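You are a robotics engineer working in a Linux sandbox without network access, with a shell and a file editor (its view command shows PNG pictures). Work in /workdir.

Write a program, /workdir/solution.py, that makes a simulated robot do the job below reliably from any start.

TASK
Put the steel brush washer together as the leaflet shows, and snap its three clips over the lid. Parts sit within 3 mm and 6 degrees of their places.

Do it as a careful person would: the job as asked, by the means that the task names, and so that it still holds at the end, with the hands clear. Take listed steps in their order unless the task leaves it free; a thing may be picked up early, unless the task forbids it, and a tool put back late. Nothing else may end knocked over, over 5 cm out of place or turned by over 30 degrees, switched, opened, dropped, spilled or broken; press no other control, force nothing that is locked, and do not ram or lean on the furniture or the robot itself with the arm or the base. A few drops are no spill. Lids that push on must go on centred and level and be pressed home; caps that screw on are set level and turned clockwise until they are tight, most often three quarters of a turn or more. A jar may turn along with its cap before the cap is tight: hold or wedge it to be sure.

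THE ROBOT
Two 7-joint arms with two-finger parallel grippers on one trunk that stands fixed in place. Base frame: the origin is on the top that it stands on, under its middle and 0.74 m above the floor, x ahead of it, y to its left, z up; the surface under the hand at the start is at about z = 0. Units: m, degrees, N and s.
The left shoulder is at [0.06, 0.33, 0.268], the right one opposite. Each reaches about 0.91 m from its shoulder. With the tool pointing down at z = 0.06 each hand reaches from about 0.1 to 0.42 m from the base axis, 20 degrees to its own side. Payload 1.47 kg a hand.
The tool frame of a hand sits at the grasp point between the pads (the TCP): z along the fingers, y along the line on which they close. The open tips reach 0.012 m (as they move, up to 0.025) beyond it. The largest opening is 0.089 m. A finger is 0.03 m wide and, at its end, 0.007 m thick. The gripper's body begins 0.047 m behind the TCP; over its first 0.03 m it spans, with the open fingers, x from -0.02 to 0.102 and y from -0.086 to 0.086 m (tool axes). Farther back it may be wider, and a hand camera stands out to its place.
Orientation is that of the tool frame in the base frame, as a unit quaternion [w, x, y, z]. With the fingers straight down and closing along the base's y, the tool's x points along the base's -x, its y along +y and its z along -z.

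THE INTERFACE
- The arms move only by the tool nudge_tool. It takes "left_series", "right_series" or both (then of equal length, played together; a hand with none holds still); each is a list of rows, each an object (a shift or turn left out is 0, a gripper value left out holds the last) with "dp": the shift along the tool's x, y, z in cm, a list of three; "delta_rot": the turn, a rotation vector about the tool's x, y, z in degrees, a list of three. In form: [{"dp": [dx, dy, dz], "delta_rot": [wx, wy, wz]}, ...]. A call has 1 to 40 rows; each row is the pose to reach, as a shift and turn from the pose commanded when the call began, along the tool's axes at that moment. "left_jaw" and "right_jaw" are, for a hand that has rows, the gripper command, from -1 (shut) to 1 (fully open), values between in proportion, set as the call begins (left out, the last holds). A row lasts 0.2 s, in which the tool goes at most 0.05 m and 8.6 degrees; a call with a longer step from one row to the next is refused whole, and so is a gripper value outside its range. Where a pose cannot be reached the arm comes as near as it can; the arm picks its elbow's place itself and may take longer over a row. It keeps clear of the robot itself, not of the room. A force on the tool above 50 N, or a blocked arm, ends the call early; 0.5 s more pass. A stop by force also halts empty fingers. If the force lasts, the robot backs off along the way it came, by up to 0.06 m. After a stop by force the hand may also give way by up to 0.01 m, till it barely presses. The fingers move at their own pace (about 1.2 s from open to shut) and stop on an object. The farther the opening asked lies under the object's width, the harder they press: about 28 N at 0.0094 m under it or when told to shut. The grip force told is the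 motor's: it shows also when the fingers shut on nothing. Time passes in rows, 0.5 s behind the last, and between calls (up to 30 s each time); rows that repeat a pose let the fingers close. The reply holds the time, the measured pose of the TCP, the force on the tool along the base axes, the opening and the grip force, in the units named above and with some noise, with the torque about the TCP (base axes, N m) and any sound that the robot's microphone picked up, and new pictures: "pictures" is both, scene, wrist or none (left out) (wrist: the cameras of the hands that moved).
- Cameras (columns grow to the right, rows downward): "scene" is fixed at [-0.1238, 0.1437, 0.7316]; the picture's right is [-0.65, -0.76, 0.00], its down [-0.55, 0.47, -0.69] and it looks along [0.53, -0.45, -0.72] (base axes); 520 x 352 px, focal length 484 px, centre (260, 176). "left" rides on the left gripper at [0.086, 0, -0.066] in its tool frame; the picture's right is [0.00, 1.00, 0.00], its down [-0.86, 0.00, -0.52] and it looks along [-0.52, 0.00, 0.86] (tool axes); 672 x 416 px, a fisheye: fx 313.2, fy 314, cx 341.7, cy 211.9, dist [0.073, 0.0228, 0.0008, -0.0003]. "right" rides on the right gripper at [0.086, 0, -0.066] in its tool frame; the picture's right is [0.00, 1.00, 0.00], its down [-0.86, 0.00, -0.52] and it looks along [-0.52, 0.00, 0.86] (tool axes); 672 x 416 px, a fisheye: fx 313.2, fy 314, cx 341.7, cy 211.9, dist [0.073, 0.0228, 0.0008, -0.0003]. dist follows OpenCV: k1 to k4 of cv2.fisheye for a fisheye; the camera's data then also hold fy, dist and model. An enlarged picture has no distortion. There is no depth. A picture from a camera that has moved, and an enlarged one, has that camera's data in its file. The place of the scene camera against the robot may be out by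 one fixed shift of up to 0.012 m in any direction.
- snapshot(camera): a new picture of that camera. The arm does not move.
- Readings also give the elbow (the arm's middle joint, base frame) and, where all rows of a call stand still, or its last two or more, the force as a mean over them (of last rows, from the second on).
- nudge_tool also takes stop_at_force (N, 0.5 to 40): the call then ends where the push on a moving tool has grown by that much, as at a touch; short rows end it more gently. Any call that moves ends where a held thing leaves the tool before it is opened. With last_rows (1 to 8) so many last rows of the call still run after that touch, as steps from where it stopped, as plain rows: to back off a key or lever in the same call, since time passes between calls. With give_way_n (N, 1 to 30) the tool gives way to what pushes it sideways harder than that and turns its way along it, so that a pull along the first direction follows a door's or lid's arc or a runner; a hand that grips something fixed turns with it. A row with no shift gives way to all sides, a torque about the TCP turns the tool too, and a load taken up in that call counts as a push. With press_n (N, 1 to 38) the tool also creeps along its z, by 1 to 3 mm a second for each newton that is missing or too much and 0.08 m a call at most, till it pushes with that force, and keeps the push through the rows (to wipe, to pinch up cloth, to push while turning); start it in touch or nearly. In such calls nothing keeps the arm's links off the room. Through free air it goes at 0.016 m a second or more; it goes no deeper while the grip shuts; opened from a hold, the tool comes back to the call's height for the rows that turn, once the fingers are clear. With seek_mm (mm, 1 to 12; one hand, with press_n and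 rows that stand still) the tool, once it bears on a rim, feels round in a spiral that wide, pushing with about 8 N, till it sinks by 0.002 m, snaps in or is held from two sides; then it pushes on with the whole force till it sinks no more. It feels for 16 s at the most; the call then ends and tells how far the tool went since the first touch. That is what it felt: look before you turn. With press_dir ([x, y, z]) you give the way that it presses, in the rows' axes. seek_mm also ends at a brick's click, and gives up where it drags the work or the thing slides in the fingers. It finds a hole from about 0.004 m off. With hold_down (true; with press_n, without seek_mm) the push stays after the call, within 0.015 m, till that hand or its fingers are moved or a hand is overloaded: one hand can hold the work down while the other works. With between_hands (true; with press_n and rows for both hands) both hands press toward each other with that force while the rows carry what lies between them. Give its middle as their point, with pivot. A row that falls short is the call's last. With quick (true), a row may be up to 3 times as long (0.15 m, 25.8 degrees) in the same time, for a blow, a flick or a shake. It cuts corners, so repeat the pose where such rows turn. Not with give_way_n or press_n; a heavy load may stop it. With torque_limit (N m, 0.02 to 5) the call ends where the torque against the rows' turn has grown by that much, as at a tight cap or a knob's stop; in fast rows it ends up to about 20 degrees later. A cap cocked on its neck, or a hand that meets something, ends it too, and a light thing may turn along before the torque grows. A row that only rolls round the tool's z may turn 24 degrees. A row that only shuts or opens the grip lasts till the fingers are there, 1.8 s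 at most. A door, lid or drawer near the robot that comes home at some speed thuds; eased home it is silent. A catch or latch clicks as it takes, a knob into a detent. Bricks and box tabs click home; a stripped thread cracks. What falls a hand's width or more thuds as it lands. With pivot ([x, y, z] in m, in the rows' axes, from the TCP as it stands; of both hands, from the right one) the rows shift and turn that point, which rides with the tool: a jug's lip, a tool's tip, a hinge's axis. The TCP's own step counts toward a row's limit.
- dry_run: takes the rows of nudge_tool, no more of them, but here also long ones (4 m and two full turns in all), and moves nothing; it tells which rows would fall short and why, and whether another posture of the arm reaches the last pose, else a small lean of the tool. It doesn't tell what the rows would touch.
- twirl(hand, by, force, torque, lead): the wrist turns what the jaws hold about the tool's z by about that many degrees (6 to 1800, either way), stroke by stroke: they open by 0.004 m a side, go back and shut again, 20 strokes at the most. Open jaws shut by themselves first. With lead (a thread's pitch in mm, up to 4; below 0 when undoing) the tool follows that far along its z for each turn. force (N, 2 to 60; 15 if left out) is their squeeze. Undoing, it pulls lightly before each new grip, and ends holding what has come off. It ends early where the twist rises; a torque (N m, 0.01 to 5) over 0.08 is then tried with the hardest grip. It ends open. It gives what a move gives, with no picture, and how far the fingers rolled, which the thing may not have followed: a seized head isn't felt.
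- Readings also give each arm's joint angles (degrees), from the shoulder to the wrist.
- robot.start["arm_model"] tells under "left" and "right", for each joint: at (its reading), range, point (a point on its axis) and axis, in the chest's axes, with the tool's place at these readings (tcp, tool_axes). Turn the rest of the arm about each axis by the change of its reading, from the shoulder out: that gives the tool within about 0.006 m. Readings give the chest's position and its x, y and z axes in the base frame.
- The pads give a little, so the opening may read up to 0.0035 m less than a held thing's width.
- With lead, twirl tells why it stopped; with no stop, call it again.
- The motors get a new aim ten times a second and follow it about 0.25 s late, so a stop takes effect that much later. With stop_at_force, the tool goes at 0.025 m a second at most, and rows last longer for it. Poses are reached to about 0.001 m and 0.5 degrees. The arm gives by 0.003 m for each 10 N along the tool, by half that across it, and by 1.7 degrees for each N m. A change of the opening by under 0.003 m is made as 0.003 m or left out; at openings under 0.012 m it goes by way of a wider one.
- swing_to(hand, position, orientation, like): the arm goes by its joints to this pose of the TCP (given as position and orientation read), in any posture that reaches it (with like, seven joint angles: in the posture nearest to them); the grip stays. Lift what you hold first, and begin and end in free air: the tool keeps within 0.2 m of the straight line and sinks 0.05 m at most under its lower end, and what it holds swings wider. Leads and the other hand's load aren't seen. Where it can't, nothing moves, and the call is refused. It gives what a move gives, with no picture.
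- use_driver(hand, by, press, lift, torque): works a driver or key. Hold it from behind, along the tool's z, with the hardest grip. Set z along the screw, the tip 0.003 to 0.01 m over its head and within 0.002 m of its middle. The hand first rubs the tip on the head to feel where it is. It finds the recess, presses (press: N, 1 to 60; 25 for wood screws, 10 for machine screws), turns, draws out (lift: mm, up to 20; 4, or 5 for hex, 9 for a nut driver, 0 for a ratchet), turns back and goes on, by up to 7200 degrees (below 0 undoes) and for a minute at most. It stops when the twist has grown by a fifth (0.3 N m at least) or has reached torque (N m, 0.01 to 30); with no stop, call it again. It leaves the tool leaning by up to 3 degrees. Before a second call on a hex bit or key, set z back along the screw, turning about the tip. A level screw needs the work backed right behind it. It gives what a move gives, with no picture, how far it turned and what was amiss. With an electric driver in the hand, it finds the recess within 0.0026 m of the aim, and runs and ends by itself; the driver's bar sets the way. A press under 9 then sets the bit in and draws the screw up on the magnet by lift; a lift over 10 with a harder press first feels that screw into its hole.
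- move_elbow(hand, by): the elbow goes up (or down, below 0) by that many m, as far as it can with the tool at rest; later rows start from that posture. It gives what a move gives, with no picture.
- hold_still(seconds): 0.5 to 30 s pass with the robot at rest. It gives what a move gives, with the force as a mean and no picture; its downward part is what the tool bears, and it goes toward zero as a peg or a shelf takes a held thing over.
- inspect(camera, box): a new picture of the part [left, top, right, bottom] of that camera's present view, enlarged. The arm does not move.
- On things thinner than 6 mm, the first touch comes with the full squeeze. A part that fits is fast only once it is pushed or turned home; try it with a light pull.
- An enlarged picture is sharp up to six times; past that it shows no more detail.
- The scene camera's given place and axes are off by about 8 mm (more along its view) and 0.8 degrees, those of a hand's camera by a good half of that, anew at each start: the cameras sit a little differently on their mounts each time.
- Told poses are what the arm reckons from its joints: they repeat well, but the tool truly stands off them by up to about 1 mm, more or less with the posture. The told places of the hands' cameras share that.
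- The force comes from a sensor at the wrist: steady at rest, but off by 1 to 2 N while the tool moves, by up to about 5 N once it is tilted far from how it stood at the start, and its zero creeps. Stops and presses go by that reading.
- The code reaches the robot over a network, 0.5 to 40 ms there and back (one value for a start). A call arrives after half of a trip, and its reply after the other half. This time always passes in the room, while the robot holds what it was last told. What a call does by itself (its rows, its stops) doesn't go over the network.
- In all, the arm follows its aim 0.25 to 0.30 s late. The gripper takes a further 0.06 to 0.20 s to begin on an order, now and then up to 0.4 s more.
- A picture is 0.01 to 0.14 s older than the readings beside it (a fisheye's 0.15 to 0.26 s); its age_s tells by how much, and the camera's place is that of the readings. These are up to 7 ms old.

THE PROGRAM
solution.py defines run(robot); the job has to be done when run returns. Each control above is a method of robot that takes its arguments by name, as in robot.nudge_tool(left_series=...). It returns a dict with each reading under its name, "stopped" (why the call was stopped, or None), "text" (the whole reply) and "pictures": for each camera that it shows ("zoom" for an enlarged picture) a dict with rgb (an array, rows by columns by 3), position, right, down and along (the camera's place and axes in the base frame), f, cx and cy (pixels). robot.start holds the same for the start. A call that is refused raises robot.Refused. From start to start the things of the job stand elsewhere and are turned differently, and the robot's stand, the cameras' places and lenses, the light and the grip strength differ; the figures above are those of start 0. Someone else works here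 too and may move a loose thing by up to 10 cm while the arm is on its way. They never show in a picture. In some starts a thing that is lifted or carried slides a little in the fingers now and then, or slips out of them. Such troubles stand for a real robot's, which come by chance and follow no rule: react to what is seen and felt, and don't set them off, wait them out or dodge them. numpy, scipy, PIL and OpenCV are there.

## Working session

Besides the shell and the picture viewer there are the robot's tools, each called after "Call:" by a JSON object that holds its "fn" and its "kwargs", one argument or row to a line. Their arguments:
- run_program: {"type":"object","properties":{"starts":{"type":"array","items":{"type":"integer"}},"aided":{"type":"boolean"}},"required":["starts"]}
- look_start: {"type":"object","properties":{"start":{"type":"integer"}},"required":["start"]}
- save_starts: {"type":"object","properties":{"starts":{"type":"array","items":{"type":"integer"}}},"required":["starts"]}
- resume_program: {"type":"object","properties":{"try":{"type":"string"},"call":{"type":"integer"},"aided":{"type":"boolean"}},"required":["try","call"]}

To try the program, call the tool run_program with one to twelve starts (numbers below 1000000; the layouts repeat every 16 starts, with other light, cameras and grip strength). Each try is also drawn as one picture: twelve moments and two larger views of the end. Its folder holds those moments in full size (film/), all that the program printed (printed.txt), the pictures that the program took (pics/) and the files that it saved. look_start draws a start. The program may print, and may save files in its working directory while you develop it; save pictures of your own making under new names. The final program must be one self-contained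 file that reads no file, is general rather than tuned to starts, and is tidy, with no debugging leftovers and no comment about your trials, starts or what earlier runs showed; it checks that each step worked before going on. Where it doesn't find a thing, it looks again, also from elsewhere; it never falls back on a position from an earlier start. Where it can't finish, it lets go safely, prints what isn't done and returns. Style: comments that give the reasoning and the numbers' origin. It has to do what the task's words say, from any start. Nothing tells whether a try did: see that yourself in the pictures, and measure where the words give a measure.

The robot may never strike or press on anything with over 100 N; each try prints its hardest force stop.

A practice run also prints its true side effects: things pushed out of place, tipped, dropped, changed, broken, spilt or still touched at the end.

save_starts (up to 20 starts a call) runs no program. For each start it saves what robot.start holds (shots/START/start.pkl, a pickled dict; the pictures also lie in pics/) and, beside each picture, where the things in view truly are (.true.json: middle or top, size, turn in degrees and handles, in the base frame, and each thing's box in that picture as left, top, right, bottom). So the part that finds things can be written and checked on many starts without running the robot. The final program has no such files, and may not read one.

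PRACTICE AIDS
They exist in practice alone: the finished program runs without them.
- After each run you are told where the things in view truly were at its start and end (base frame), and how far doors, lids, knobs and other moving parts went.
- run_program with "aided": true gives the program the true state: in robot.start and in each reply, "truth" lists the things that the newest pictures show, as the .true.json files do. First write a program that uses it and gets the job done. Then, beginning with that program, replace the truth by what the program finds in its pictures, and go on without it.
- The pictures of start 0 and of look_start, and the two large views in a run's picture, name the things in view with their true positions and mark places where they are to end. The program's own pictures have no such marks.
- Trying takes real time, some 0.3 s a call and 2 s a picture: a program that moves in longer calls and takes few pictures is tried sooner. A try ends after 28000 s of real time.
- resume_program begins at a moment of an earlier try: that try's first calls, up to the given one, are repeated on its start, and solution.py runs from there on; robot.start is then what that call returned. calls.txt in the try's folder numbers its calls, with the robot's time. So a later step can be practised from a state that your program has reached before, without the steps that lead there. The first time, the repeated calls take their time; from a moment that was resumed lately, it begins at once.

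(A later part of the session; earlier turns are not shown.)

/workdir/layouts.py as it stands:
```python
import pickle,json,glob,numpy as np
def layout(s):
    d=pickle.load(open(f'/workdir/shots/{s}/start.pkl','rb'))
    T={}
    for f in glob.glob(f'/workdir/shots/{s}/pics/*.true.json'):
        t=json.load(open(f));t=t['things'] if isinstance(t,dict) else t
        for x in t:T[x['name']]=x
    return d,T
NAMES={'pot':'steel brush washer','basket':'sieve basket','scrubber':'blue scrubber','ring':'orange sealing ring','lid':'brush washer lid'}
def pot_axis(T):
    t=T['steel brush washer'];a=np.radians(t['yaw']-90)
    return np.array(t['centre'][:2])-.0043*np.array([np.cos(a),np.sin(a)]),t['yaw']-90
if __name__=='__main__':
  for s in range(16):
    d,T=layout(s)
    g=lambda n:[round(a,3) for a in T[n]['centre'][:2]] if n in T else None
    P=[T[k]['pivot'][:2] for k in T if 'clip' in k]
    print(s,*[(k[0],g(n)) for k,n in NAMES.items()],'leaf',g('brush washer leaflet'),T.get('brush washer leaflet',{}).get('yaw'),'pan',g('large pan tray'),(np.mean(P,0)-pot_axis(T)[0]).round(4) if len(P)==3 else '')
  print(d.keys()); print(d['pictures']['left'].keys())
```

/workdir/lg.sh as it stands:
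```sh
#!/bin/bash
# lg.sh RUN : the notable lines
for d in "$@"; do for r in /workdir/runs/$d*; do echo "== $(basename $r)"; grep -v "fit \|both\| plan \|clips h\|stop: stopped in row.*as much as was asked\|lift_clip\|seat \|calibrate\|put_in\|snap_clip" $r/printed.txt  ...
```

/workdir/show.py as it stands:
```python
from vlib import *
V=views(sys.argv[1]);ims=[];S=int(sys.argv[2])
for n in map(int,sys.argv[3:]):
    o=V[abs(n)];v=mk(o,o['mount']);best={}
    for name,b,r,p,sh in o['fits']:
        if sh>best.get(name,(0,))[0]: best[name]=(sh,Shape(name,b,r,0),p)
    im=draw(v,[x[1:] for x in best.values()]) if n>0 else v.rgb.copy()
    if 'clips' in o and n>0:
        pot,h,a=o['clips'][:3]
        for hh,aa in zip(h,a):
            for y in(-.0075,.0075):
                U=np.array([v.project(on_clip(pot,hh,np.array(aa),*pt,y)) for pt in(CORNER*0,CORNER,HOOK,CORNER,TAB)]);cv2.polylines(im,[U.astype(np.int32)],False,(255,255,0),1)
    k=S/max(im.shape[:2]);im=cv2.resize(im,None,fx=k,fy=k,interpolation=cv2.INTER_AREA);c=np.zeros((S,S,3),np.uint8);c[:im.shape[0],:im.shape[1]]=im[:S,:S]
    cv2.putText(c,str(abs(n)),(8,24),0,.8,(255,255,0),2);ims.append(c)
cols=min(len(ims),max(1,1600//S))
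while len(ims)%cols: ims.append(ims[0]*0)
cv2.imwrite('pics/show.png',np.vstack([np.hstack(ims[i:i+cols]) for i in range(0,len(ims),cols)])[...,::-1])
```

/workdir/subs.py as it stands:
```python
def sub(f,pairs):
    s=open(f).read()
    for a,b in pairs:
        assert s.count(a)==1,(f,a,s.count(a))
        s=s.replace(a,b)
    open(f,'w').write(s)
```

Call:
{"fn": "run_program", "kwargs": {
  "starts": [3,4,5,6],
  "aided": true
}}

```text
start 3: the program ran to its end; ended at 926 s after 590 calls; force stops 0; side effects: none; picture: runs/029_start3/film.png
truly, at the start (base frame, m): steel brush washer middle [0.256, -0.275, 0.033], turned -85.0 degrees; sieve basket middle [0.373, -0.156, 0.025], turned -29.0 degrees; blue scrubber middle [0.191, -0.185, 0.023], turned 136.0 degrees; orange sealing ring middle [0.262, -0.45, 0.018], turned -112.0 degrees; brush washer lid middle [0.165, -0.574, 0.016], turned -30.0 degrees; draining tray middle [0.284, -0.502, 0.007], turned -112.0 degrees; brush washer leaflet middle [0.564, -0.353, 0.133], turned -90.0 degrees; three well mixing dish middle [0.327, 0.047, 0.014], turned -90.0 degrees; second toggle clip middle [0.291, -0.32, 0.033], turned to 115.0 degrees (shut 0.0, open 115.0); violet watercolour pan middle [0.257, -0.023, 0.012], turned -96.0 degrees; black watercolour pan middle [0.257, 0.026, 0.012], turned -87.0 degrees; large pan tray middle [0.265, 0.047, 0.005], turned -90.0 degrees; maroon watercolour pan middle [0.257, 0.071, 0.012], turned -92.0 degrees; forest watercolour pan middle [0.257, 0.115, 0.012], turned -97.0 degrees; first toggle clip middle [0.204, -0.279, 0.033], turned to 115.0 degrees (shut 0.0, open 115.0); third toggle clip middle [0.283, -0.225, 0.033], turned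 to 115.0 degrees (shut 0.0, open 115.0)
truly, at the end (base frame, m): steel brush washer middle [0.26, -0.272, 0.033], turned -89.0 degrees; sieve basket middle [0.263, -0.273, 0.031], turned -45.0 degrees; blue scrubber middle [0.263, -0.273, 0.033], turned 138.0 degrees; orange sealing ring middle [0.263, -0.273, 0.064], turned -67.0 degrees; brush washer lid middle [0.263, -0.273, 0.075], turned 50.0 degrees; colour chart middle [0.584, 0.31, 0.133], turned -90.0 degrees; brush washer leaflet middle [0.564, -0.353, 0.133], turned -90.0 degrees
truly, parts that move: second toggle clip turns from 0 (shut) to 115 (open) degrees: 115 at the start, -0 to 115 on the way, 0 at the end; first toggle clip turns from 0 (shut) to 115 (open) degrees: 115 at the start, 0 to 115 on the way, 0 at the end; third toggle clip turns from 0 (shut) to 115 (open) degrees: 115 at the start, -0 to 115 on the way, 0 at the end
.4 -6.8  0.3] [ 293.2 -222.8   90. ] [3.4 6.6 0.5]
[515]   both [ 238.  -310.1   84.4] [ -6.2 -10.    0.8] [ 293.9 -222.8   89.9] [4.1 9.6 1.5]
[516]   both [ 238.4 -309.1   84.8] [ -9.2 -13.4   1.1] [ 294.8 -223.1   90.3] [ 6.  13.5  3. ]
[517]   both [ 238.7 -308.3   84.9] [-11.8 -17.    2.9] [ 295.  -223.4   90.4] [ 7.1 17.3  4.6]
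[518]    heard: click
[518]   both [ 239.9 -307.4   85.4] [-13.4 -19.4   3.6] [ 294.9 -225.3   90.9] [ 7.7 17.   5.1]
[519]   both [ 236.4 -312.    84.1] [-0.2  0.   0. ] [ 292.3 -222.5   90.3] [ 0.4  0.3 -1.1]
[520]   both [ 230.3 -322.3   84. ] [-0.2  0.   0.1] [ 299.4 -211.4   90.3] [ 0.9  0.7 -1.6]
[527]  plan right cost 0.04 gap 45 [] [ 126   46 -134  158 -144  -63  144]
[530]   fit look pot r 0.79 [ 261.7 -272.1   -1.4] tilt 0.3 err [-2.6  0.9 -1.4] tt 0
[530]   clips h -60.5 [ 7. -1.  0.] exp [ 5.  0. -1.] true [7.2, 0.0, 0.0]
[530] snap_clip 0
[536]  plan left cost 0.24 gap 54 [90 15  0] [ 43  -5  33 136  -2  34 -72]
[540]  plan right cost 0.15 gap 63 [90 15  0] [  81   12 -104  133 -158  -65  114]
[553]   fit look pot r 0.81 [ 261.9 -270.5   -0.3] tilt 0.6 err [-2.4  2.6 -0.3] tt 0
[554]   fit look pot l 0.80 [ 263.6 -272.3    0.9] tilt 0.2 err [-0.7  0.7  0.9] tt 0
[567]   both [ 292.1 -324.5   90.4] [ 0.6 -1.8  0.4] [ 241.3 -231.7   83.8] [ 1.1  0.3 -0.5]
[568]   both [ 292.  -324.    90.5] [ 1.6 -4.7  0.1] [ 241.6 -232.6   84. ] [-0.7  4.4  0.9]
[569]   both [ 291.9 -323.5   90.9] [ 2.4 -7.1  0. ] [ 241.8 -232.9   84. ] [-1.9  7.6  3.8]
[570]   both [ 292.  -323.    90.9] [  3.2 -10.7   1.4] [ 241.7 -233.    84.1] [-3.7 12.1  6.1]
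[571]   both [ 291.7 -322.9   91.1] [  5.5 -11.9  -1. ] [ 241.8 -233.2   84.1] [-4.5 14.3  5.9]
[572]   both [ 292.1 -322.    91. ] [  6.6 -16.   -1.5] [ 242.  -233.9   84. ] [-6.7 19.8  9.7]
[573]   both [ 292.  -321.9   91.1] [  8.1 -19.3   0.7] [ 242.1 -234.3   84.1] [-8.7 24.9 11.7]
[574]    heard: click
[574]   both [ 290.7 -319.7   91.7] [  8.1 -19.6   2.7] [ 242.3 -234.7   84.2] [-9.7 27.  12.9]
[575]   both [ 291.9 -322.9   90.1] [-0.1  0.   1.3] [ 241.  -233.    83.5] [ 0.4 -0.4 -0.3]
[576]   both [ 298.2 -335.6   90. ] [-0.2 -0.3  0. ] [ 234.6 -221.6   83.5] [ 0.7  0.5 -1.7]
[580]  plan right cost 0.12 gap 55 [] [ 129   36 -139  155 -153  -56  108]
[584]   fit look pot r 0.79 [ 262.8 -273.9   -1.2] tilt 0.4 err [-1.5 -2.  -1.2] tt 0
[584]   clips h -59.0 [-1.  0.  1.] exp [ 0. -1.  0.] true [0.0, 0.0, 0.0]
Done: the washer is together and its three clips are shut.
[590] cpu 155

start 4: the program ran to its end; ended at 726 s after 467 calls; force stops 0; side effects: none; picture: runs/029_start4/film.png
truly, at the start (base frame, m): steel brush washer middle [0.283, -0.121, 0.033], turned -99.0 degrees; sieve basket middle [0.155, -0.173, 0.025], turned 18.0 degrees; blue scrubber middle [0.441, -0.158, 0.023], turned -110.0 degrees; orange sealing ring middle [0.295, -0.255, 0.018], turned -90.0 degrees; brush washer lid middle [0.419, -0.436, 0.015], turned 71.0 degrees; third toggle clip middle [0.32, -0.078, 0.033], turned to 115.0 degrees (shut 0.0, open 115.0); draining tray middle [0.335, -0.295, 0.007], turned -90.0 degrees; second toggle clip middle [0.305, -0.173, 0.033], turned to 115.0 degrees (shut 0.0, open 115.0); violet watercolour pan middle [0.307, 0.127, 0.012], turned -96.0 degrees; brush washer leaflet middle [0.602, -0.265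, 0.133], turned -91.0 degrees; three well mixing dish middle [0.377, 0.197, 0.014], turned -90.0 degrees; first toggle clip middle [0.231, -0.113, 0.033], turned to 115.0 degrees (shut 0.0, open 115.0); black watercolour pan middle [0.307, 0.175, 0.012], turned -87.0 degrees; scarlet watercolour pan middle [0.243, 0.126, 0.012], turned -85.0 degrees; large pan tray middle [0.315, 0.197, 0.005], turned -90.0 degrees; maroon watercolour pan middle [0.307, 0.221, 0.012], turned -92.0 degrees
truly, at the end (base frame, m): steel brush washer middle [0.285, -0.118, 0.033], turned -102.0 degrees; sieve basket middle [0.288, -0.119, 0.031], turned 30.0 degrees; blue scrubber middle [0.289, -0.118, 0.033], turned -123.0 degrees; orange sealing ring middle [0.288, -0.118, 0.064], turned -87.0 degrees; brush washer lid middle [0.287, -0.118, 0.075], turned 128.0 degrees; colour chart middle [0.634, 0.46, 0.133], turned -90.0 degrees; brush washer leaflet middle [0.602, -0.265, 0.133], turned -91.0 degrees
truly, parts that move: third toggle clip turns from 0 (shut) to 115 (open) degrees: 115 at the start, -0 to 115 on the way, 0 at the end; second toggle clip turns from 0 (shut) to 115 (open) degrees: 115 at the start, 0 to 115 on the way, 0 at the end; first toggle clip turns from 0 (shut) to 115 (open) degrees: 115 at the start, -0 to 115 on the way, 0 at the end
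73.2   90.5] [ 1.9 -4.5  0.1] [275.4 -74.7  83.7] [-2.8  6.   3.4]
[406]   both [ 309.4 -172.8   90.7] [ 2.9 -7.5  0.2] [275.7 -75.   83.8] [-4.7  9.5  5.9]
[407]   both [ 309.3 -172.2   90.7] [  2.4 -13.    3.3] [275.9 -75.3  83.8] [-6.4 13.3  9.1]
[408]   both [ 309.1 -171.8   90.8] [  6.4 -15.9   2.2] [276.2 -75.5  83.8] [-9.6 19.  12.6]
[409]   both [ 309.  -171.6   91.2] [  5.8 -20.2   3.2] [276.3 -75.7  83.8] [-10.5  24.1  15.8]
[410]    heard: click
[410]   both [ 308.2 -169.4   91.9] [  5.1 -18.3   3.9] [276.5 -76.   83.9] [-11.5  27.1  17.6]
[411]   both [ 309.9 -173.6   90.1] [-0.2  1.  -0.2] [274.6 -73.4  83.9] [-0.4  0.  -0.2]
[412]   both [ 313.7 -186.4   89.9] [ 0.1  0.9 -0.2] [271.  -61.2  84. ] [-0.4 -0.2 -0.5]
[419]  plan right cost 0.06 gap 56 [] [ 149   49 -111  143   49   69  126]
[422]   fit look pot r 0.84 [ 290.3 -117.2   -0.8] tilt 0.6 err [ 2.1  0.7 -0.8] tt 0
[422]   clips h 48.0 [-1. 10. -1.] exp [-1.  6.  0.] true [0.0, 7.1, 0.0]
[422] snap_clip 1
[424]  plan left cost 0.25 gap 61 [-90  15   0] [  -4   48  108  132  -61   81 -150]
[429]  plan right cost 0.08 gap 54 [-90  15   0] [ 138   23 -115  133   30   73  108]
[438]   fit look pot l 0.79 [ 288.7 -117.6   -0. ] tilt 0.1 err [ 0.5  0.3 -0. ] tt 0
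[439]   fit look pot r 0.85 [ 289.4 -116.5   -1.4] tilt 0.6 err [ 1.2  1.4 -1.4] tt 0
[448]   both [ 334.7 -125.8   84.3] [0.7 1.  0.1] [ 227.5 -104.6   90.1] [-1.1  0.1 -0.8]
[449]   both [ 333.5 -125.2   84.7] [ 2.4 -0.5 -0.9] [ 229.7 -105.    90. ] [-2.7  0.2 -0.7]
[450]   both [ 333.3 -125.    84.7] [ 5.  -0.4 -0.3] [ 230.1 -105.    90.3] [-5.   1.2 -0.3]
[451]   both [ 332.5 -124.8   84.9] [ 8.1 -0.8 -1.2] [ 230.2 -105.4   90.5] [-8.1  2.1  0.1]
[452]   both [ 331.5 -125.1   85.5] [11.  -1.8 -2.3] [ 230.1 -105.5   90.5] [-10.7   2.4  -0.2]
[453]   both [ 331.3 -124.9   85.9] [13.4 -2.5 -2.9] [ 230.5 -105.9   90.6] [-13.6   3.2   0. ]
[454]    heard: click
[454]   both [ 330.2 -124.6   86.5] [14.8 -2.7 -1.4] [ 232.1 -106.2   91. ] [-13.8   3.3   1. ]
[455]   both [ 334.5 -125.8   84.3] [0.1 0.5 0. ] [ 228.2 -104.2   90.3] [-0.3 -0.4 -0.5]
[456]   both [ 346.2 -127.5   84.3] [0.4 0.5 0.3] [ 216.8 -102.2   90.3] [-0.3  0.  -0.5]
[462]  plan right cost 0.07 gap 55 [] [ 152   50 -112  144   50   69  108]
[465]   fit look pot r 0.84 [ 287.3 -116.8   -1.5] tilt 0.4 err [-1.9  2.1 -1.5] tt 0
[465]   clips h 48.0 [-1.  0.  0.] exp [-1.  0. -1.] true [0.0, 0.0, 0.0]
Done: the washer is together and its three clips are shut.
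[467] cpu 120

start 5: the program ran to its end; ended at 775 s after 498 calls; force stops 0; side effects: none; picture: runs/029_start5/film.png
truly, at the start (base frame, m): steel brush washer middle [0.321, -0.06, 0.033], turned 178.0 degrees; sieve basket middle [0.18, -0.215, 0.025], turned -37.0 degrees; blue scrubber middle [0.419, -0.062, 0.023], turned 78.0 degrees; orange sealing ring middle [0.295, -0.255, 0.018], turned -90.0 degrees; brush washer lid middle [0.383, -0.434, 0.015], turned 58.0 degrees; draining tray middle [0.335, -0.295, 0.007], turned -90.0 degrees; third toggle clip middle [0.368, -0.092, 0.033], turned to 115.0 degrees (shut 0.0, open 115.0); first toggle clip middle [0.322, -0.008, 0.033], turned to 115.0 degrees (shut 0.0, open 115.0); second toggle clip middle [0.272, -0.089, 0.033], turned to 115.0 degrees (shut 0.0, open 115.0); brush washer leaflet middle [0.606, -0.236, 0.133], turned -84.0 degrees; violet watercolour pan middle [0.307, 0.127, 0.012], turned -96.0 degrees; three well mixing dish middle [0.377, 0.197, 0.014], turned -90.0 degrees; black watercolour pan middle [0.307, 0.176, 0.012], turned -87.0 degrees; scarlet watercolour pan middle [0.243, 0.127, 0.012], turned -85.0 degrees; large pan tray middle [0.315, 0.197, 0.005], turned -90.0 degrees
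truly, at the end (base frame, m): steel brush washer middle [0.323, -0.058, 0.033], turned 180.0 degrees; sieve basket middle [0.324, -0.061, 0.031], turned -15.0 degrees; blue scrubber middle [0.325, -0.061, 0.033], turned 70.0 degrees; orange sealing ring middle [0.324, -0.062, 0.064], turned -78.0 degrees; brush washer lid middle [0.324, -0.063, 0.075], turned 123.0 degrees; colour chart middle [0.634, 0.46, 0.133], turned -90.0 degrees
truly, parts that move: third toggle clip turns from 0 (shut) to 115 (open) degrees: 115 at the start, 0 to 115 on the way, 0 at the end; first toggle clip turns from 0 (shut) to 115 (open) degrees: 115 at the start, -0 to 115 on the way, 0 at the end; second toggle clip turns from 0 (shut) to 115 (open) degrees: 115 at the start, -0 to 115 on the way, 0 at the end
0.9] tilt 0.4 err [1.5 1.6 0.9] tt 0
[409]   fit look pot l 0.77 [322.9 -59.2  -0.4] tilt 0.3 err [ 0.9  3.1 -0.4] tt 0
[422]   both [269.8 -91.1  90.8] [-1.4 -0.1  1. ] [363.1 -35.5  85.1] [ 0.4 -0.4  1.3]
[423]   both [271.3 -90.   90.6] [-2.4  0.   0.9] [361.6 -35.5  84.8] [2.  1.3 1.3]
[424]   both [272.3 -90.   90.7] [-4.5 -1.1  1.7] [361.8 -35.8  84.9] [3.5 2.4 0.9]
[425]   both [273.1 -89.5  90.6] [-6.8 -2.7  2.8] [361.6 -36.1  85.1] [6.  3.4 0.4]
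[426]   both [274.3 -88.4  90.8] [-7.1 -3.7  3.4] [360.9 -36.7  85.4] [8.3 4.3 0.4]
[427]    heard: click
[427]   both [275.5 -88.1  91.1] [-9.4 -3.6  3.7] [361.  -36.6  85.1] [10.1  5.6  0.7]
[428]   both [269.5 -91.7  91.1] [0.3 0.6 0.7] [363.6 -34.7  85.2] [-0.1 -0.6  1.4]
[429]   both [259.9 -97.6  90.8] [0.1 1.  1. ] [373.3 -29.   84.9] [ 0.2 -0.5  1.4]
[434]  plan right cost 0.10 gap 92 [] [ 100   49  -89  118 -127  -72   48]
[438]   fit look pot r 0.94 [322.2 -61.5  -0.6] tilt 0.4 err [ 0.2  0.8 -0.6] tt 0
[438]   clips h -30.0 [7. 0. 0.] exp [ 5. -1.  0.] true [7.1, 0.0, 0.0]
[438] snap_clip 0
[444]  plan left cost 0.24 gap 54 [90 15  0] [ 44 -25  24 153   2  38 -54]
[449]  plan right cost 0.15 gap 63 [90 15  0] [  67   38  -61   98 -137  -80  114]
[462]   fit look pot r 0.83 [322.  -60.9  -0.1] tilt 0.2 err [ 0.   1.4 -0.1] tt 0
[463]   fit look pot l 0.84 [322.3 -60.7   1.1] tilt 0.2 err [0.3 1.6 1.1] tt 0
[476]   both [375.7 -91.9  90.3] [ 0.4 -0.1  0.4] [282.4 -38.6  83.5] [-0.8  0.5  0.2]
[477]   both [375.  -90.9  90.6] [ 2.3 -2.   0.2] [283.2 -39.   83.5] [-3.4  0.7  1. ]
[478]   both [374.6 -91.   90.8] [ 4.6 -2.7 -0.8] [283.3 -39.1  83.5] [-5.1  2.3  2.3]
[479]   both [374.3 -91.   90.9] [ 7.4 -3.7 -0.7] [283.8 -39.6  83.8] [-8.4  5.8  5. ]
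[480]   both [373.5 -90.7  91.3] [10.1 -5.2 -0.8] [284.  -39.7  83.8] [-11.2   6.7   6.4]
[481]   both [373.2 -90.7  91.4] [11.6 -6.4 -1.5] [284.2 -40.   83.8] [-14.1  10.2   8.9]
[482]    heard: click
[482]   both [371.7 -90.1  91.8] [11.8 -7.2  0.8] [285.1 -40.8  83.5] [-16.9  10.9  10.2]
[483]   both [375.7 -91.1  90.3] [0.1 0.1 0.5] [282.2 -37.9  83.6] [-0.7  0.  -0.2]
[484]   both [386.1 -97.7  90.6] [0.2 0.1 0.7] [271.9 -31.6  83.4] [-0.5  0.  -0.4]
[489]  plan right cost 0.11 gap 86 [] [ 112   42  -93  126 -133  -66  114]
[493]   fit look pot r 0.92 [325.5 -63.3  -0.6] tilt 0.7 err [ 2.5 -1.  -0.6] tt 0
[493]   clips h -29.5 [-1.  1.  1.] exp [0. 0. 0.] true [0.0, 0.0, 0.0]
Done: the washer is together and its three clips are shut.
[498] cpu 131

start 6: the program ran to its end; ended at 413 s after 255 calls; force stops 0; side effects: none; picture: runs/029_start6/film.png
truly, at the start (base frame, m): steel brush washer middle [0.287, -0.014, 0.033], turned -132.0 degrees; sieve basket middle [0.373, -0.371, 0.025], turned 130.0 degrees; blue scrubber middle [0.394, -0.276, 0.023], turned -162.0 degrees; orange sealing ring middle [0.206, -0.151, 0.018], turned -109.0 degrees; brush washer lid middle [0.214, -0.406, 0.015], turned 18.0 degrees; third toggle clip middle [0.342, 0.001, 0.033], turned to 115.0 degrees (shut 0.0, open 115.0); brush washer leaflet middle [0.614, -0.201, 0.133], turned -86.0 degrees; second toggle clip middle [0.278, -0.07, 0.033], turned to 115.0 degrees (shut 0.0, open 115.0); first toggle clip middle [0.248, 0.02, 0.033], turned to 115.0 degrees (shut 0.0, open 115.0); violet watercolour pan middle [0.307, 0.127, 0.012], turned -96.0 degrees; draining tray middle [0.231, -0.202, 0.007], turned -109.0 degrees; three well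 mixing dish middle [0.377, 0.197, 0.014], turned -90.0 degrees; black watercolour pan middle [0.307, 0.175, 0.012], turned -87.0 degrees; scarlet watercolour pan middle [0.243, 0.126, 0.012], turned -85.0 degrees; large pan tray middle [0.315, 0.197, 0.005], turned -90.0 degrees; sky watercolour pan middle [0.243, 0.172, 0.012], turned -96.0 degrees
truly, at the end (base frame, m): steel brush washer middle [0.287, -0.015, 0.033], turned -132.0 degrees; sieve basket middle [0.289, -0.016, 0.031], turned -168.0 degrees; blue scrubber middle [0.313, -0.076, 0.023], turned -76.0 degrees; orange sealing ring middle [0.206, -0.151, 0.018], turned -109.0 degrees; brush washer lid middle [0.214, -0.406, 0.015], turned 18.0 degrees; colour chart middle [0.634, 0.46, 0.133], turned -90.0 degrees
truly, parts that move: third toggle clip turns from 0 (shut) to 115 (open) degrees: 115 at the start, 115 to 115 on the way, 115 at the end; second toggle clip turns from 0 (shut) to 115 (open) degrees: 115 at the start, 113 to 115 on the way, 113 at the end; first toggle clip turns from 0 (shut) to 115 (open) degrees: 115 at the start, 115 to 115 on the way, 115 at the end
k: the scrubber has moved
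[200] let_go
[200] put_in scrubber
[200]  plan left cost 0.13 gap 56 [] [ 86  -6 -35 136  -5  49 -66]
[207]   fit look scrubber l 0.79 [286.9 -23.9  75.5] tilt 1.6 err [-26.1  52.1  75.5] tt 0
[209]   fit look scrubber l 0.56 [279.5 -30.6  78.1] tilt 2.6 err [-33.5  45.4  78.1] tt 0
Setback: the scrubber has moved
[209] let_go
[209] put_in scrubber
[209]  plan left cost 0.16 gap 56 [] [139 -30 -81 133 -36  58 -60]
[215]   fit look scrubber l 0.60 [284.1 -22.1  70. ] tilt 2.3 err [-28.9  53.9  70. ] tt 0
Setback: the scrubber is not where it was
[215] let_go
[215] locate scrubber
[215]  plan left cost 0.03 gap 125 [] [136 -33 -80 134 -39  59 -60]
[217]   fit look pot l 0.91 [288.4 -17.2  -0.1] tilt 0.1 err [-1.8  0.6 -0.1] tt 0
[217]   fit look_in_pot scrubber l 0.36 [287.9 -15.8  10.8] tilt 0.7 err [-25.1  60.2  10.8] tt 0
[217]   fit look_in_pot scrubber l 0.41 [287.5 -17.8  20.9] tilt 0.2 err [-25.5  58.2  20.9] tt 0
[217]   fit look_in_pot scrubber l 0.84 [283.2 -21.2  75.1] tilt 1.1 err [-29.8  54.8  75.1] tt 0
[217] put_in scrubber
[217]  plan left cost 0.03 gap 56 [] [136 -32 -80 134 -37  59 -60]
[221]   fit look scrubber l 0.83 [282.7 -21.6  75.2] tilt 1.4 err [-30.3  54.4  75.2] tt 0
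[223]   fit look scrubber l 0.59 [282.  -21.9  66. ] tilt 0.4 err [-31.   54.1  66. ] tt 0
Setback: the scrubber has moved
[223] let_go
[223] put_in scrubber
[223]  plan left cost 0.12 gap 56 [] [132 -38 -70 141 -41  61  30]
[230]   fit look scrubber l 0.69 [289.2 -22.9  73.3] tilt 1.4 err [-23.8  53.1  73.3] tt 0
[232]   fit look scrubber l 0.53 [294.4 -28.9  76.6] tilt 1.9 err [-18.6  47.1  76.6] tt 0
Setback: the scrubber has moved
[232] let_go
[232] put_in scrubber
[232]  plan left cost 0.09 gap 56 [] [149 -27 -82 133 -33  56 108]
[239]   fit look scrubber l 0.71 [295.  -16.1  77. ] tilt 2.1 err [-18.   59.9  77. ] tt 0
[241]   fit look scrubber l 0.79 [295.3 -13.8  67.1] tilt 0.5 err [-17.7  62.2  67.1] tt 0
Setback: the scrubber has moved
[241] let_go
[241] put_in scrubber
[241]  plan left cost 0.14 gap 56 [] [148  27 -92 129  33  57  96]
[247]   fit look scrubber l 0.81 [292.  -11.2  75.1] tilt 0.6 err [-21.   64.8  75.1] tt 0
[249]   fit look scrubber l 0.55 [294.   -8.2  71.1] tilt 0.7 err [-19.   67.8  71.1] tt 0
Setback: the scrubber has moved
[249] let_go
Not done: the scrubber is not in; the ring is not in; the lid is not in; a clip is open by 115 degrees; a clip is open by 115 degrees; a clip is open by 115 degrees
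[255] cpu 121
```

```bash
cd /workdir; N=14 ./lg.sh 029_start3 029_start4 029_start5; grep -n "put_in scrubber" -A26 runs/029_start6/printed.txt | head -34 | cut -c1-220
```

```text
== 029_start3
[23]   calib [-2.94  3.16 -6.02] [0.29 0.34 0.02] left 0.16 [-1.3  -0.46  0.  ]
[39]   calib [ 1.63 -1.11  9.57] [-0.13 -0.09 -0.1 ] left 0.15 [-0.07 -0.69  0.  ]
Setback: the lid is not where it was
[163] let_go
[163] locate lid
[390] REFUSED swing_to it found no way there; nothing moved
Trying another way: swing refused: it found no way there; nothing moved
[403] REFUSED swing_to it found no way there; nothing moved
Trying another way: swing refused: it found no way there; nothing moved
[408] REFUSED swing_to it found no way there; nothing moved
Trying another way: swing refused: it found no way there; nothing moved
[422] REFUSED swing_to it found no way there; nothing moved
Trying another way: swing refused: it found no way there; nothing moved
[468]    heard: click
== 029_start4
[20]   calib [ 5.17  1.47 -0.29] [ 0.45 -0.5   0.61] left 0.17 [-0.72  1.21  0.  ]
[34]   calib [-1.8  -1.82 13.22] [-0.03 -0.52 -0.53] left 0.15 [-1.78  0.97  0.  ]
[363]    heard: click
[410]    heard: click
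[454]    heard: click
Done: the washer is together and its three clips are shut.
[467] cpu 120
== 029_start5
[20]   calib [-3.47 -5.16  0.54] [0.27 0.38 0.48] left 0.16 [0.56 1.25 0.  ]
[34]   calib [-0.36  4.65  3.82] [0.04 0.4  0.41] left 0.16 [0.57 1.77 0.  ]
[259]   stop: stopped in row 8 (right hand): the held thing left the tool; the commanded pose is now the measured one ('r', array([329.6,   6.4,  61. ]), array([ 0.4,  0.1, -0.7]))
Setback: stopped in row 8 (right hand): the held thing left the tool; the commanded pose is now the measured one
[259] let_go
[376]    heard: click
[427]    heard: click
[482]    heard: click
Done: the washer is together and its three clips are shut.
[498] cpu 131
29:[65] put_in scrubber
30-[65]  plan right cost 0.06 gap 36 [] [ 114   47 -109  141   49   68  114]
31-[70]   fit look scrubber r 1.00 [ 393.6 -277.1    0.8] tilt 0.3 err [-0.4 -1.1  0.8] tt 0
32-[72]   fit look scrubber r 1.00 [ 394.1 -276.9    0.5] tilt 0.3 err [ 0.1 -0.9  0.5] tt 0
33-[72]   fit take scrubber r 0.98 [ 393.6 -277.1    1.2] tilt 0.4 err [-0.4 -1.1  1.2] tt 0
34-[80]   fit look_in_hand scrubber r 0.75 [ 395.  -276.9   81.9] tilt 0.1 err [-0.  -0.9 -0.1] tt 0
35-[81]   stop: stopped in row 11 (right hand): the held thing left the tool; the commanded pose is now the measured one ('r', array([315.8, -56. , 144.4]), array([0.1, 0.2, 0.3]))
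36-Setback: the scrubber has slipped from the fingers
37-[81] let_go
38-[83] locate scrubber
39-[83]  plan right cost 0.04 gap 59 [] [148  44 -98 131  48  67 102]
40-[86]   fit look pot r 0.84 [289.2 -17.4   0.2] tilt 0.1 err [-1.   0.5  0.2] tt 0
41-[86]   fit look_in_pot scrubber r 0.28 [290.9 -16.8   9. ] tilt 0.5 err [-22.1  59.2   9. ] tt 0
42-[86]   fit look_in_pot scrubber r 0.55 [289.5 -20.3  23.7] tilt 0.4 err [-23.5  55.7  23.7] tt 0
43-[86]   fit look_in_pot scrubber r 0.68 [288.6 -22.4  73.5] tilt 0.8 err [-24.4  53.6  73.5] tt 0
44:[86] put_in scrubber
45-[86]  plan right cost 0.01 gap 56 [] [149  43 -99 132  47  66 102]
46-[90]   fit look scrubber r 0.72 [289.3 -24.   77.8] tilt 1.6 err [-23.7  52.   77.8] tt 0
47-[92]   fit look scrubber r 0.51 [291.6 -32.4  83.7] tilt 0.8 err [-21.4  43.6  83.7] tt 0
48-Setback: the scrubber has moved
49-[92] let_go
50:[92] put_in scrubber
51-[94]  plan left cost 0.14 gap 56 [] [  32    5   22  125   -3   50 -144]
52-[100]   fit look scrubber l 0.61 [283.  -17.2  75.3] tilt 1.4 err [-30.   58.8  75.3] tt 0
53-Setback: the scrubber is not where it was
54-[100] let_go
55-[100] locate scrubber
56-[100]  plan left cost 0.04 gap 134 [] [   5    4   49  128   -4   50 -144]
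57-[103]   fit look pot l 0.96 [288.9 -17.4   0.3] tilt 0.1 err [-1.3  0.5  0.3] tt 0
58-[103]   fit look_in_pot scrubber l 0.30 [288.8 -17.4  11.8] tilt 0.5 err [-24.2  58.6  11.8] tt 0
59-[103]   fit look_in_pot scrubber l 0.32 [289.3 -24.   14.8] tilt 0.5 err [-23.7  52.   14.8] tt 0
60-[103]   fit look_in_pot scrubber l 0.72 [282.9 -15.2  75.1] tilt 0.4 err [-30.1  60.8  75.1] tt 0
61:[103] put_in scrubber
62-[103]  plan left cost 0.02 gap 56 [] [  -3    3   57  129   -3   50 -144]
```

```bash
cd /workdir; grep -n "^\[15[0-9]\]\|^\[16[0-9]\]" runs/029_start3/printed.txt | cut -c1-150; grep  "^\[38[0-9]\]\|^\[39[0-9]\]\|^\[4[0-4][0-9]\]" runs/029_start3/printed.txt | grep -v both| cut -c1-150;  grep -B7 -A6 "^\[259\]   stop" runs/029_start5/printed.txt | cut -c1-150
```

```text
74:[150]   fit look pot r 0.73 [ 258.9 -275.6   -0.3] tilt 0.1 err [-1.4 -0.8 -0.3] tt 0
75:[150]   fit look_in_pot ring r 0.95 [ 258.2 -276.4   59. ] tilt 0.4 err [ 0.2 -0.4 -1. ] tt 0
76:[150]   fit look_in_pot ring r 0.95 [ 258.2 -276.4   59. ] tilt 0.4 err [ 0.2 -0.4 -1. ] tt 0
77:[150]   fit look_in_pot ring r 0.95 [ 258.2 -276.4   59.1] tilt 0.4 err [ 0.2 -0.4 -0.9] tt 0
78:[150] put_in lid
79:[150]  plan right cost 0.39 gap 56 [] [  99   49  -59   82 -137  -73   96]
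80:[163]   fit look lid r 0.15 [244.  145.6  25.1] tilt 0.9 err [ 79.  719.6  26.1] tt 4
82:[163] let_go
83:[163] locate lid
84:[163]  plan right cost 0.15 gap 50 [] [ 107   53 -131  159 -139  -68   84]
85:[167]   fit look pot r 0.86 [ 258.4 -274.8   -0.2] tilt 0.1 err [-1.9 -0.  -0.2] tt 0
86:[167]   fit look_in_pot lid r 0.41 [ 258.8 -274.5   57.8] tilt 0.2 err [ 93.8 299.5  58.8] tt 4
87:[167]   fit look_in_pot lid r 0.38 [ 258.8 -274.5   57.8] tilt 0.2 err [ 93.8 299.5  58.8] tt 4
88:[167]   fit look_in_pot lid r 0.41 [ 258.8 -274.5   57.7] tilt 0.2 err [ 93.8 299.5  58.7] tt 4
89:[167]  plan right cost 0.38 gap 124 [] [ 102   37 -127  122   17  100  144]
[388]   fit look pot l 0.89 [ 262.9 -276.     1.1] tilt 1.1 err [ 0.6 -2.   1.1] tt 0
[388]   clips h -59.5 [5. 5. 7.] exp [6. 6. 7.] true [7.2, 7.2, 7.1]
[388] snap_clip 2
[388]  plan left cost 0.34 gap 58 [90  8  0] [ 57  34  33  83 -28  69   6]
[390] REFUSED swing_to it found no way there; nothing moved
[395]  plan right cost 0.16 gap 28 [-90  15   0] [ 99 -38 -81 126 -32  80 126]
[399]  plan left cost 0.39 gap 36 [90  8  0] [ 98  32 -22  84   4  65 -12]
[403] REFUSED swing_to it found no way there; nothing moved
[405]  plan left cost 0.56 gap 58 [-90   8   0] [  39   50   67   81  -53   81 -162]
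[408] REFUSED swing_to it found no way there; nothing moved
[410]  plan right cost 0.30 gap 28 [90 15  0] [ 99 -38 -81 126 -32  80 -54]
[417]  plan left cost 0.59 gap 58 [90  8  0] [ 39  50  67  81 -53  81  18]
[422] REFUSED swing_to it found no way there; nothing moved
[427]  plan left cost 0.91 gap 54 [ 90  15 -10] [ 36  51  37  60 -11  73 156]
[434]  plan right cost 2.13 gap 14 [90  8 10] [ 79 -36 -16 159 157 -65 -12]
[448]   fit look pot r 0.86 [ 262.6 -274.1   -1.4] tilt 0.6 err [ 0.3 -0.1 -1.4] tt 0
[449]   fit look pot l 0.91 [ 261.4 -275.5   -0.1] tilt 0.3 err [-0.9 -1.5 -0.1] tt 0
[235]   clips h -31.0 [  6.  83. 115.] exp [  6.  82. 115.] true [7.1, 75.4, 115.0]
[247]   fit look pot r 0.98 [326.4 -63.7  -0.8] tilt 0.5 err [ 1.6  0.6 -0.8] tt 0
[247]   clips h -32.5 [  6. 112. 115.] exp [  6.    45.95 115.  ] true [7.1, 36.9, 115.0]
[247] lift_clip 1
[247]  plan right cost 0.02 gap 32 [ 0.  0. 36.] [ 149   46 -114  146   46   66  -84]
[250]   fit look pot r 0.99 [326.6 -64.1  -0.6] tilt 0.5 err [ 1.8  0.2 -0.6] tt 0
[250]   clips h -32.5 [  6. 112. 115.] exp [  6. 112. 115.] true [7.1, 36.9, 115.0]
[259]   stop: stopped in row 8 (right hand): the held thing left the tool; the commanded pose is now the measured one ('r', array([329.6,   6.4,  61. 
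Setback: stopped in row 8 (right hand): the held thing left the tool; the commanded pose is now the measured one
[259] let_go
[261] lift_clip 1
[261]  plan right cost 0.17 gap 30 [180.   0.  36.] [ 146   31 -101  134   36   58  114]
[269]   fit look pot r 0.84 [323.1 -58.   -1.3] tilt 0.3 err [ 1.9  1.3 -1.3] tt 0
[269]   clips h -27.0 [  4.   9. 101.] exp [  6. 112. 115.] true [7.1, 7.1, 115.0]
```

```bash
cd /workdir; python show.py 029_start5 530 -247 247 269; cat rc2.py
```

```text
from vlib import *
exec(open('src/e_arm.py').read()+open('src/f_job.py').read())
W=washer(PARTS);R=[]
for run in sys.argv[1:]:
    for n,o in views(run).items():
        if 'clips' not in o: continue
        pot,h,a,exp,tr=o['clips']
        if None in tr: continue
        v=mk(o,o['mount']);pot=fit(W,(pot,LEVEL),[v],[10*MM,10*MM,1*MM,.1])[0][0]
        tr=np.array(tr);h2,a2=read_clips(v,W,pot,(h,tr));ang=np.arange(-1.,116)
        for k in range(3):
            s=clip_scores(v,W,pot,h2[k:k+1],ang,.6*MM)[0];d=np.abs(ang-tr[k]);at=lambda x:s[np.abs(ang-x)<1.6].max()
            R.append((tr[k],run,n,k,ang[s.argmax()],at(tr[k]),s.max()-at(tr[k]),at(tr[k])-at(7 if tr[k]<3 else 0 if tr[k]<14 else min(tr[k]+36,115) if tr[k]<110 else 79)))
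for r in sorted(R): print('true %5.1f %s %d %d raw %4.0f score %5.1f deficit %4.1f margin over alternative %5.1f'%r)
```

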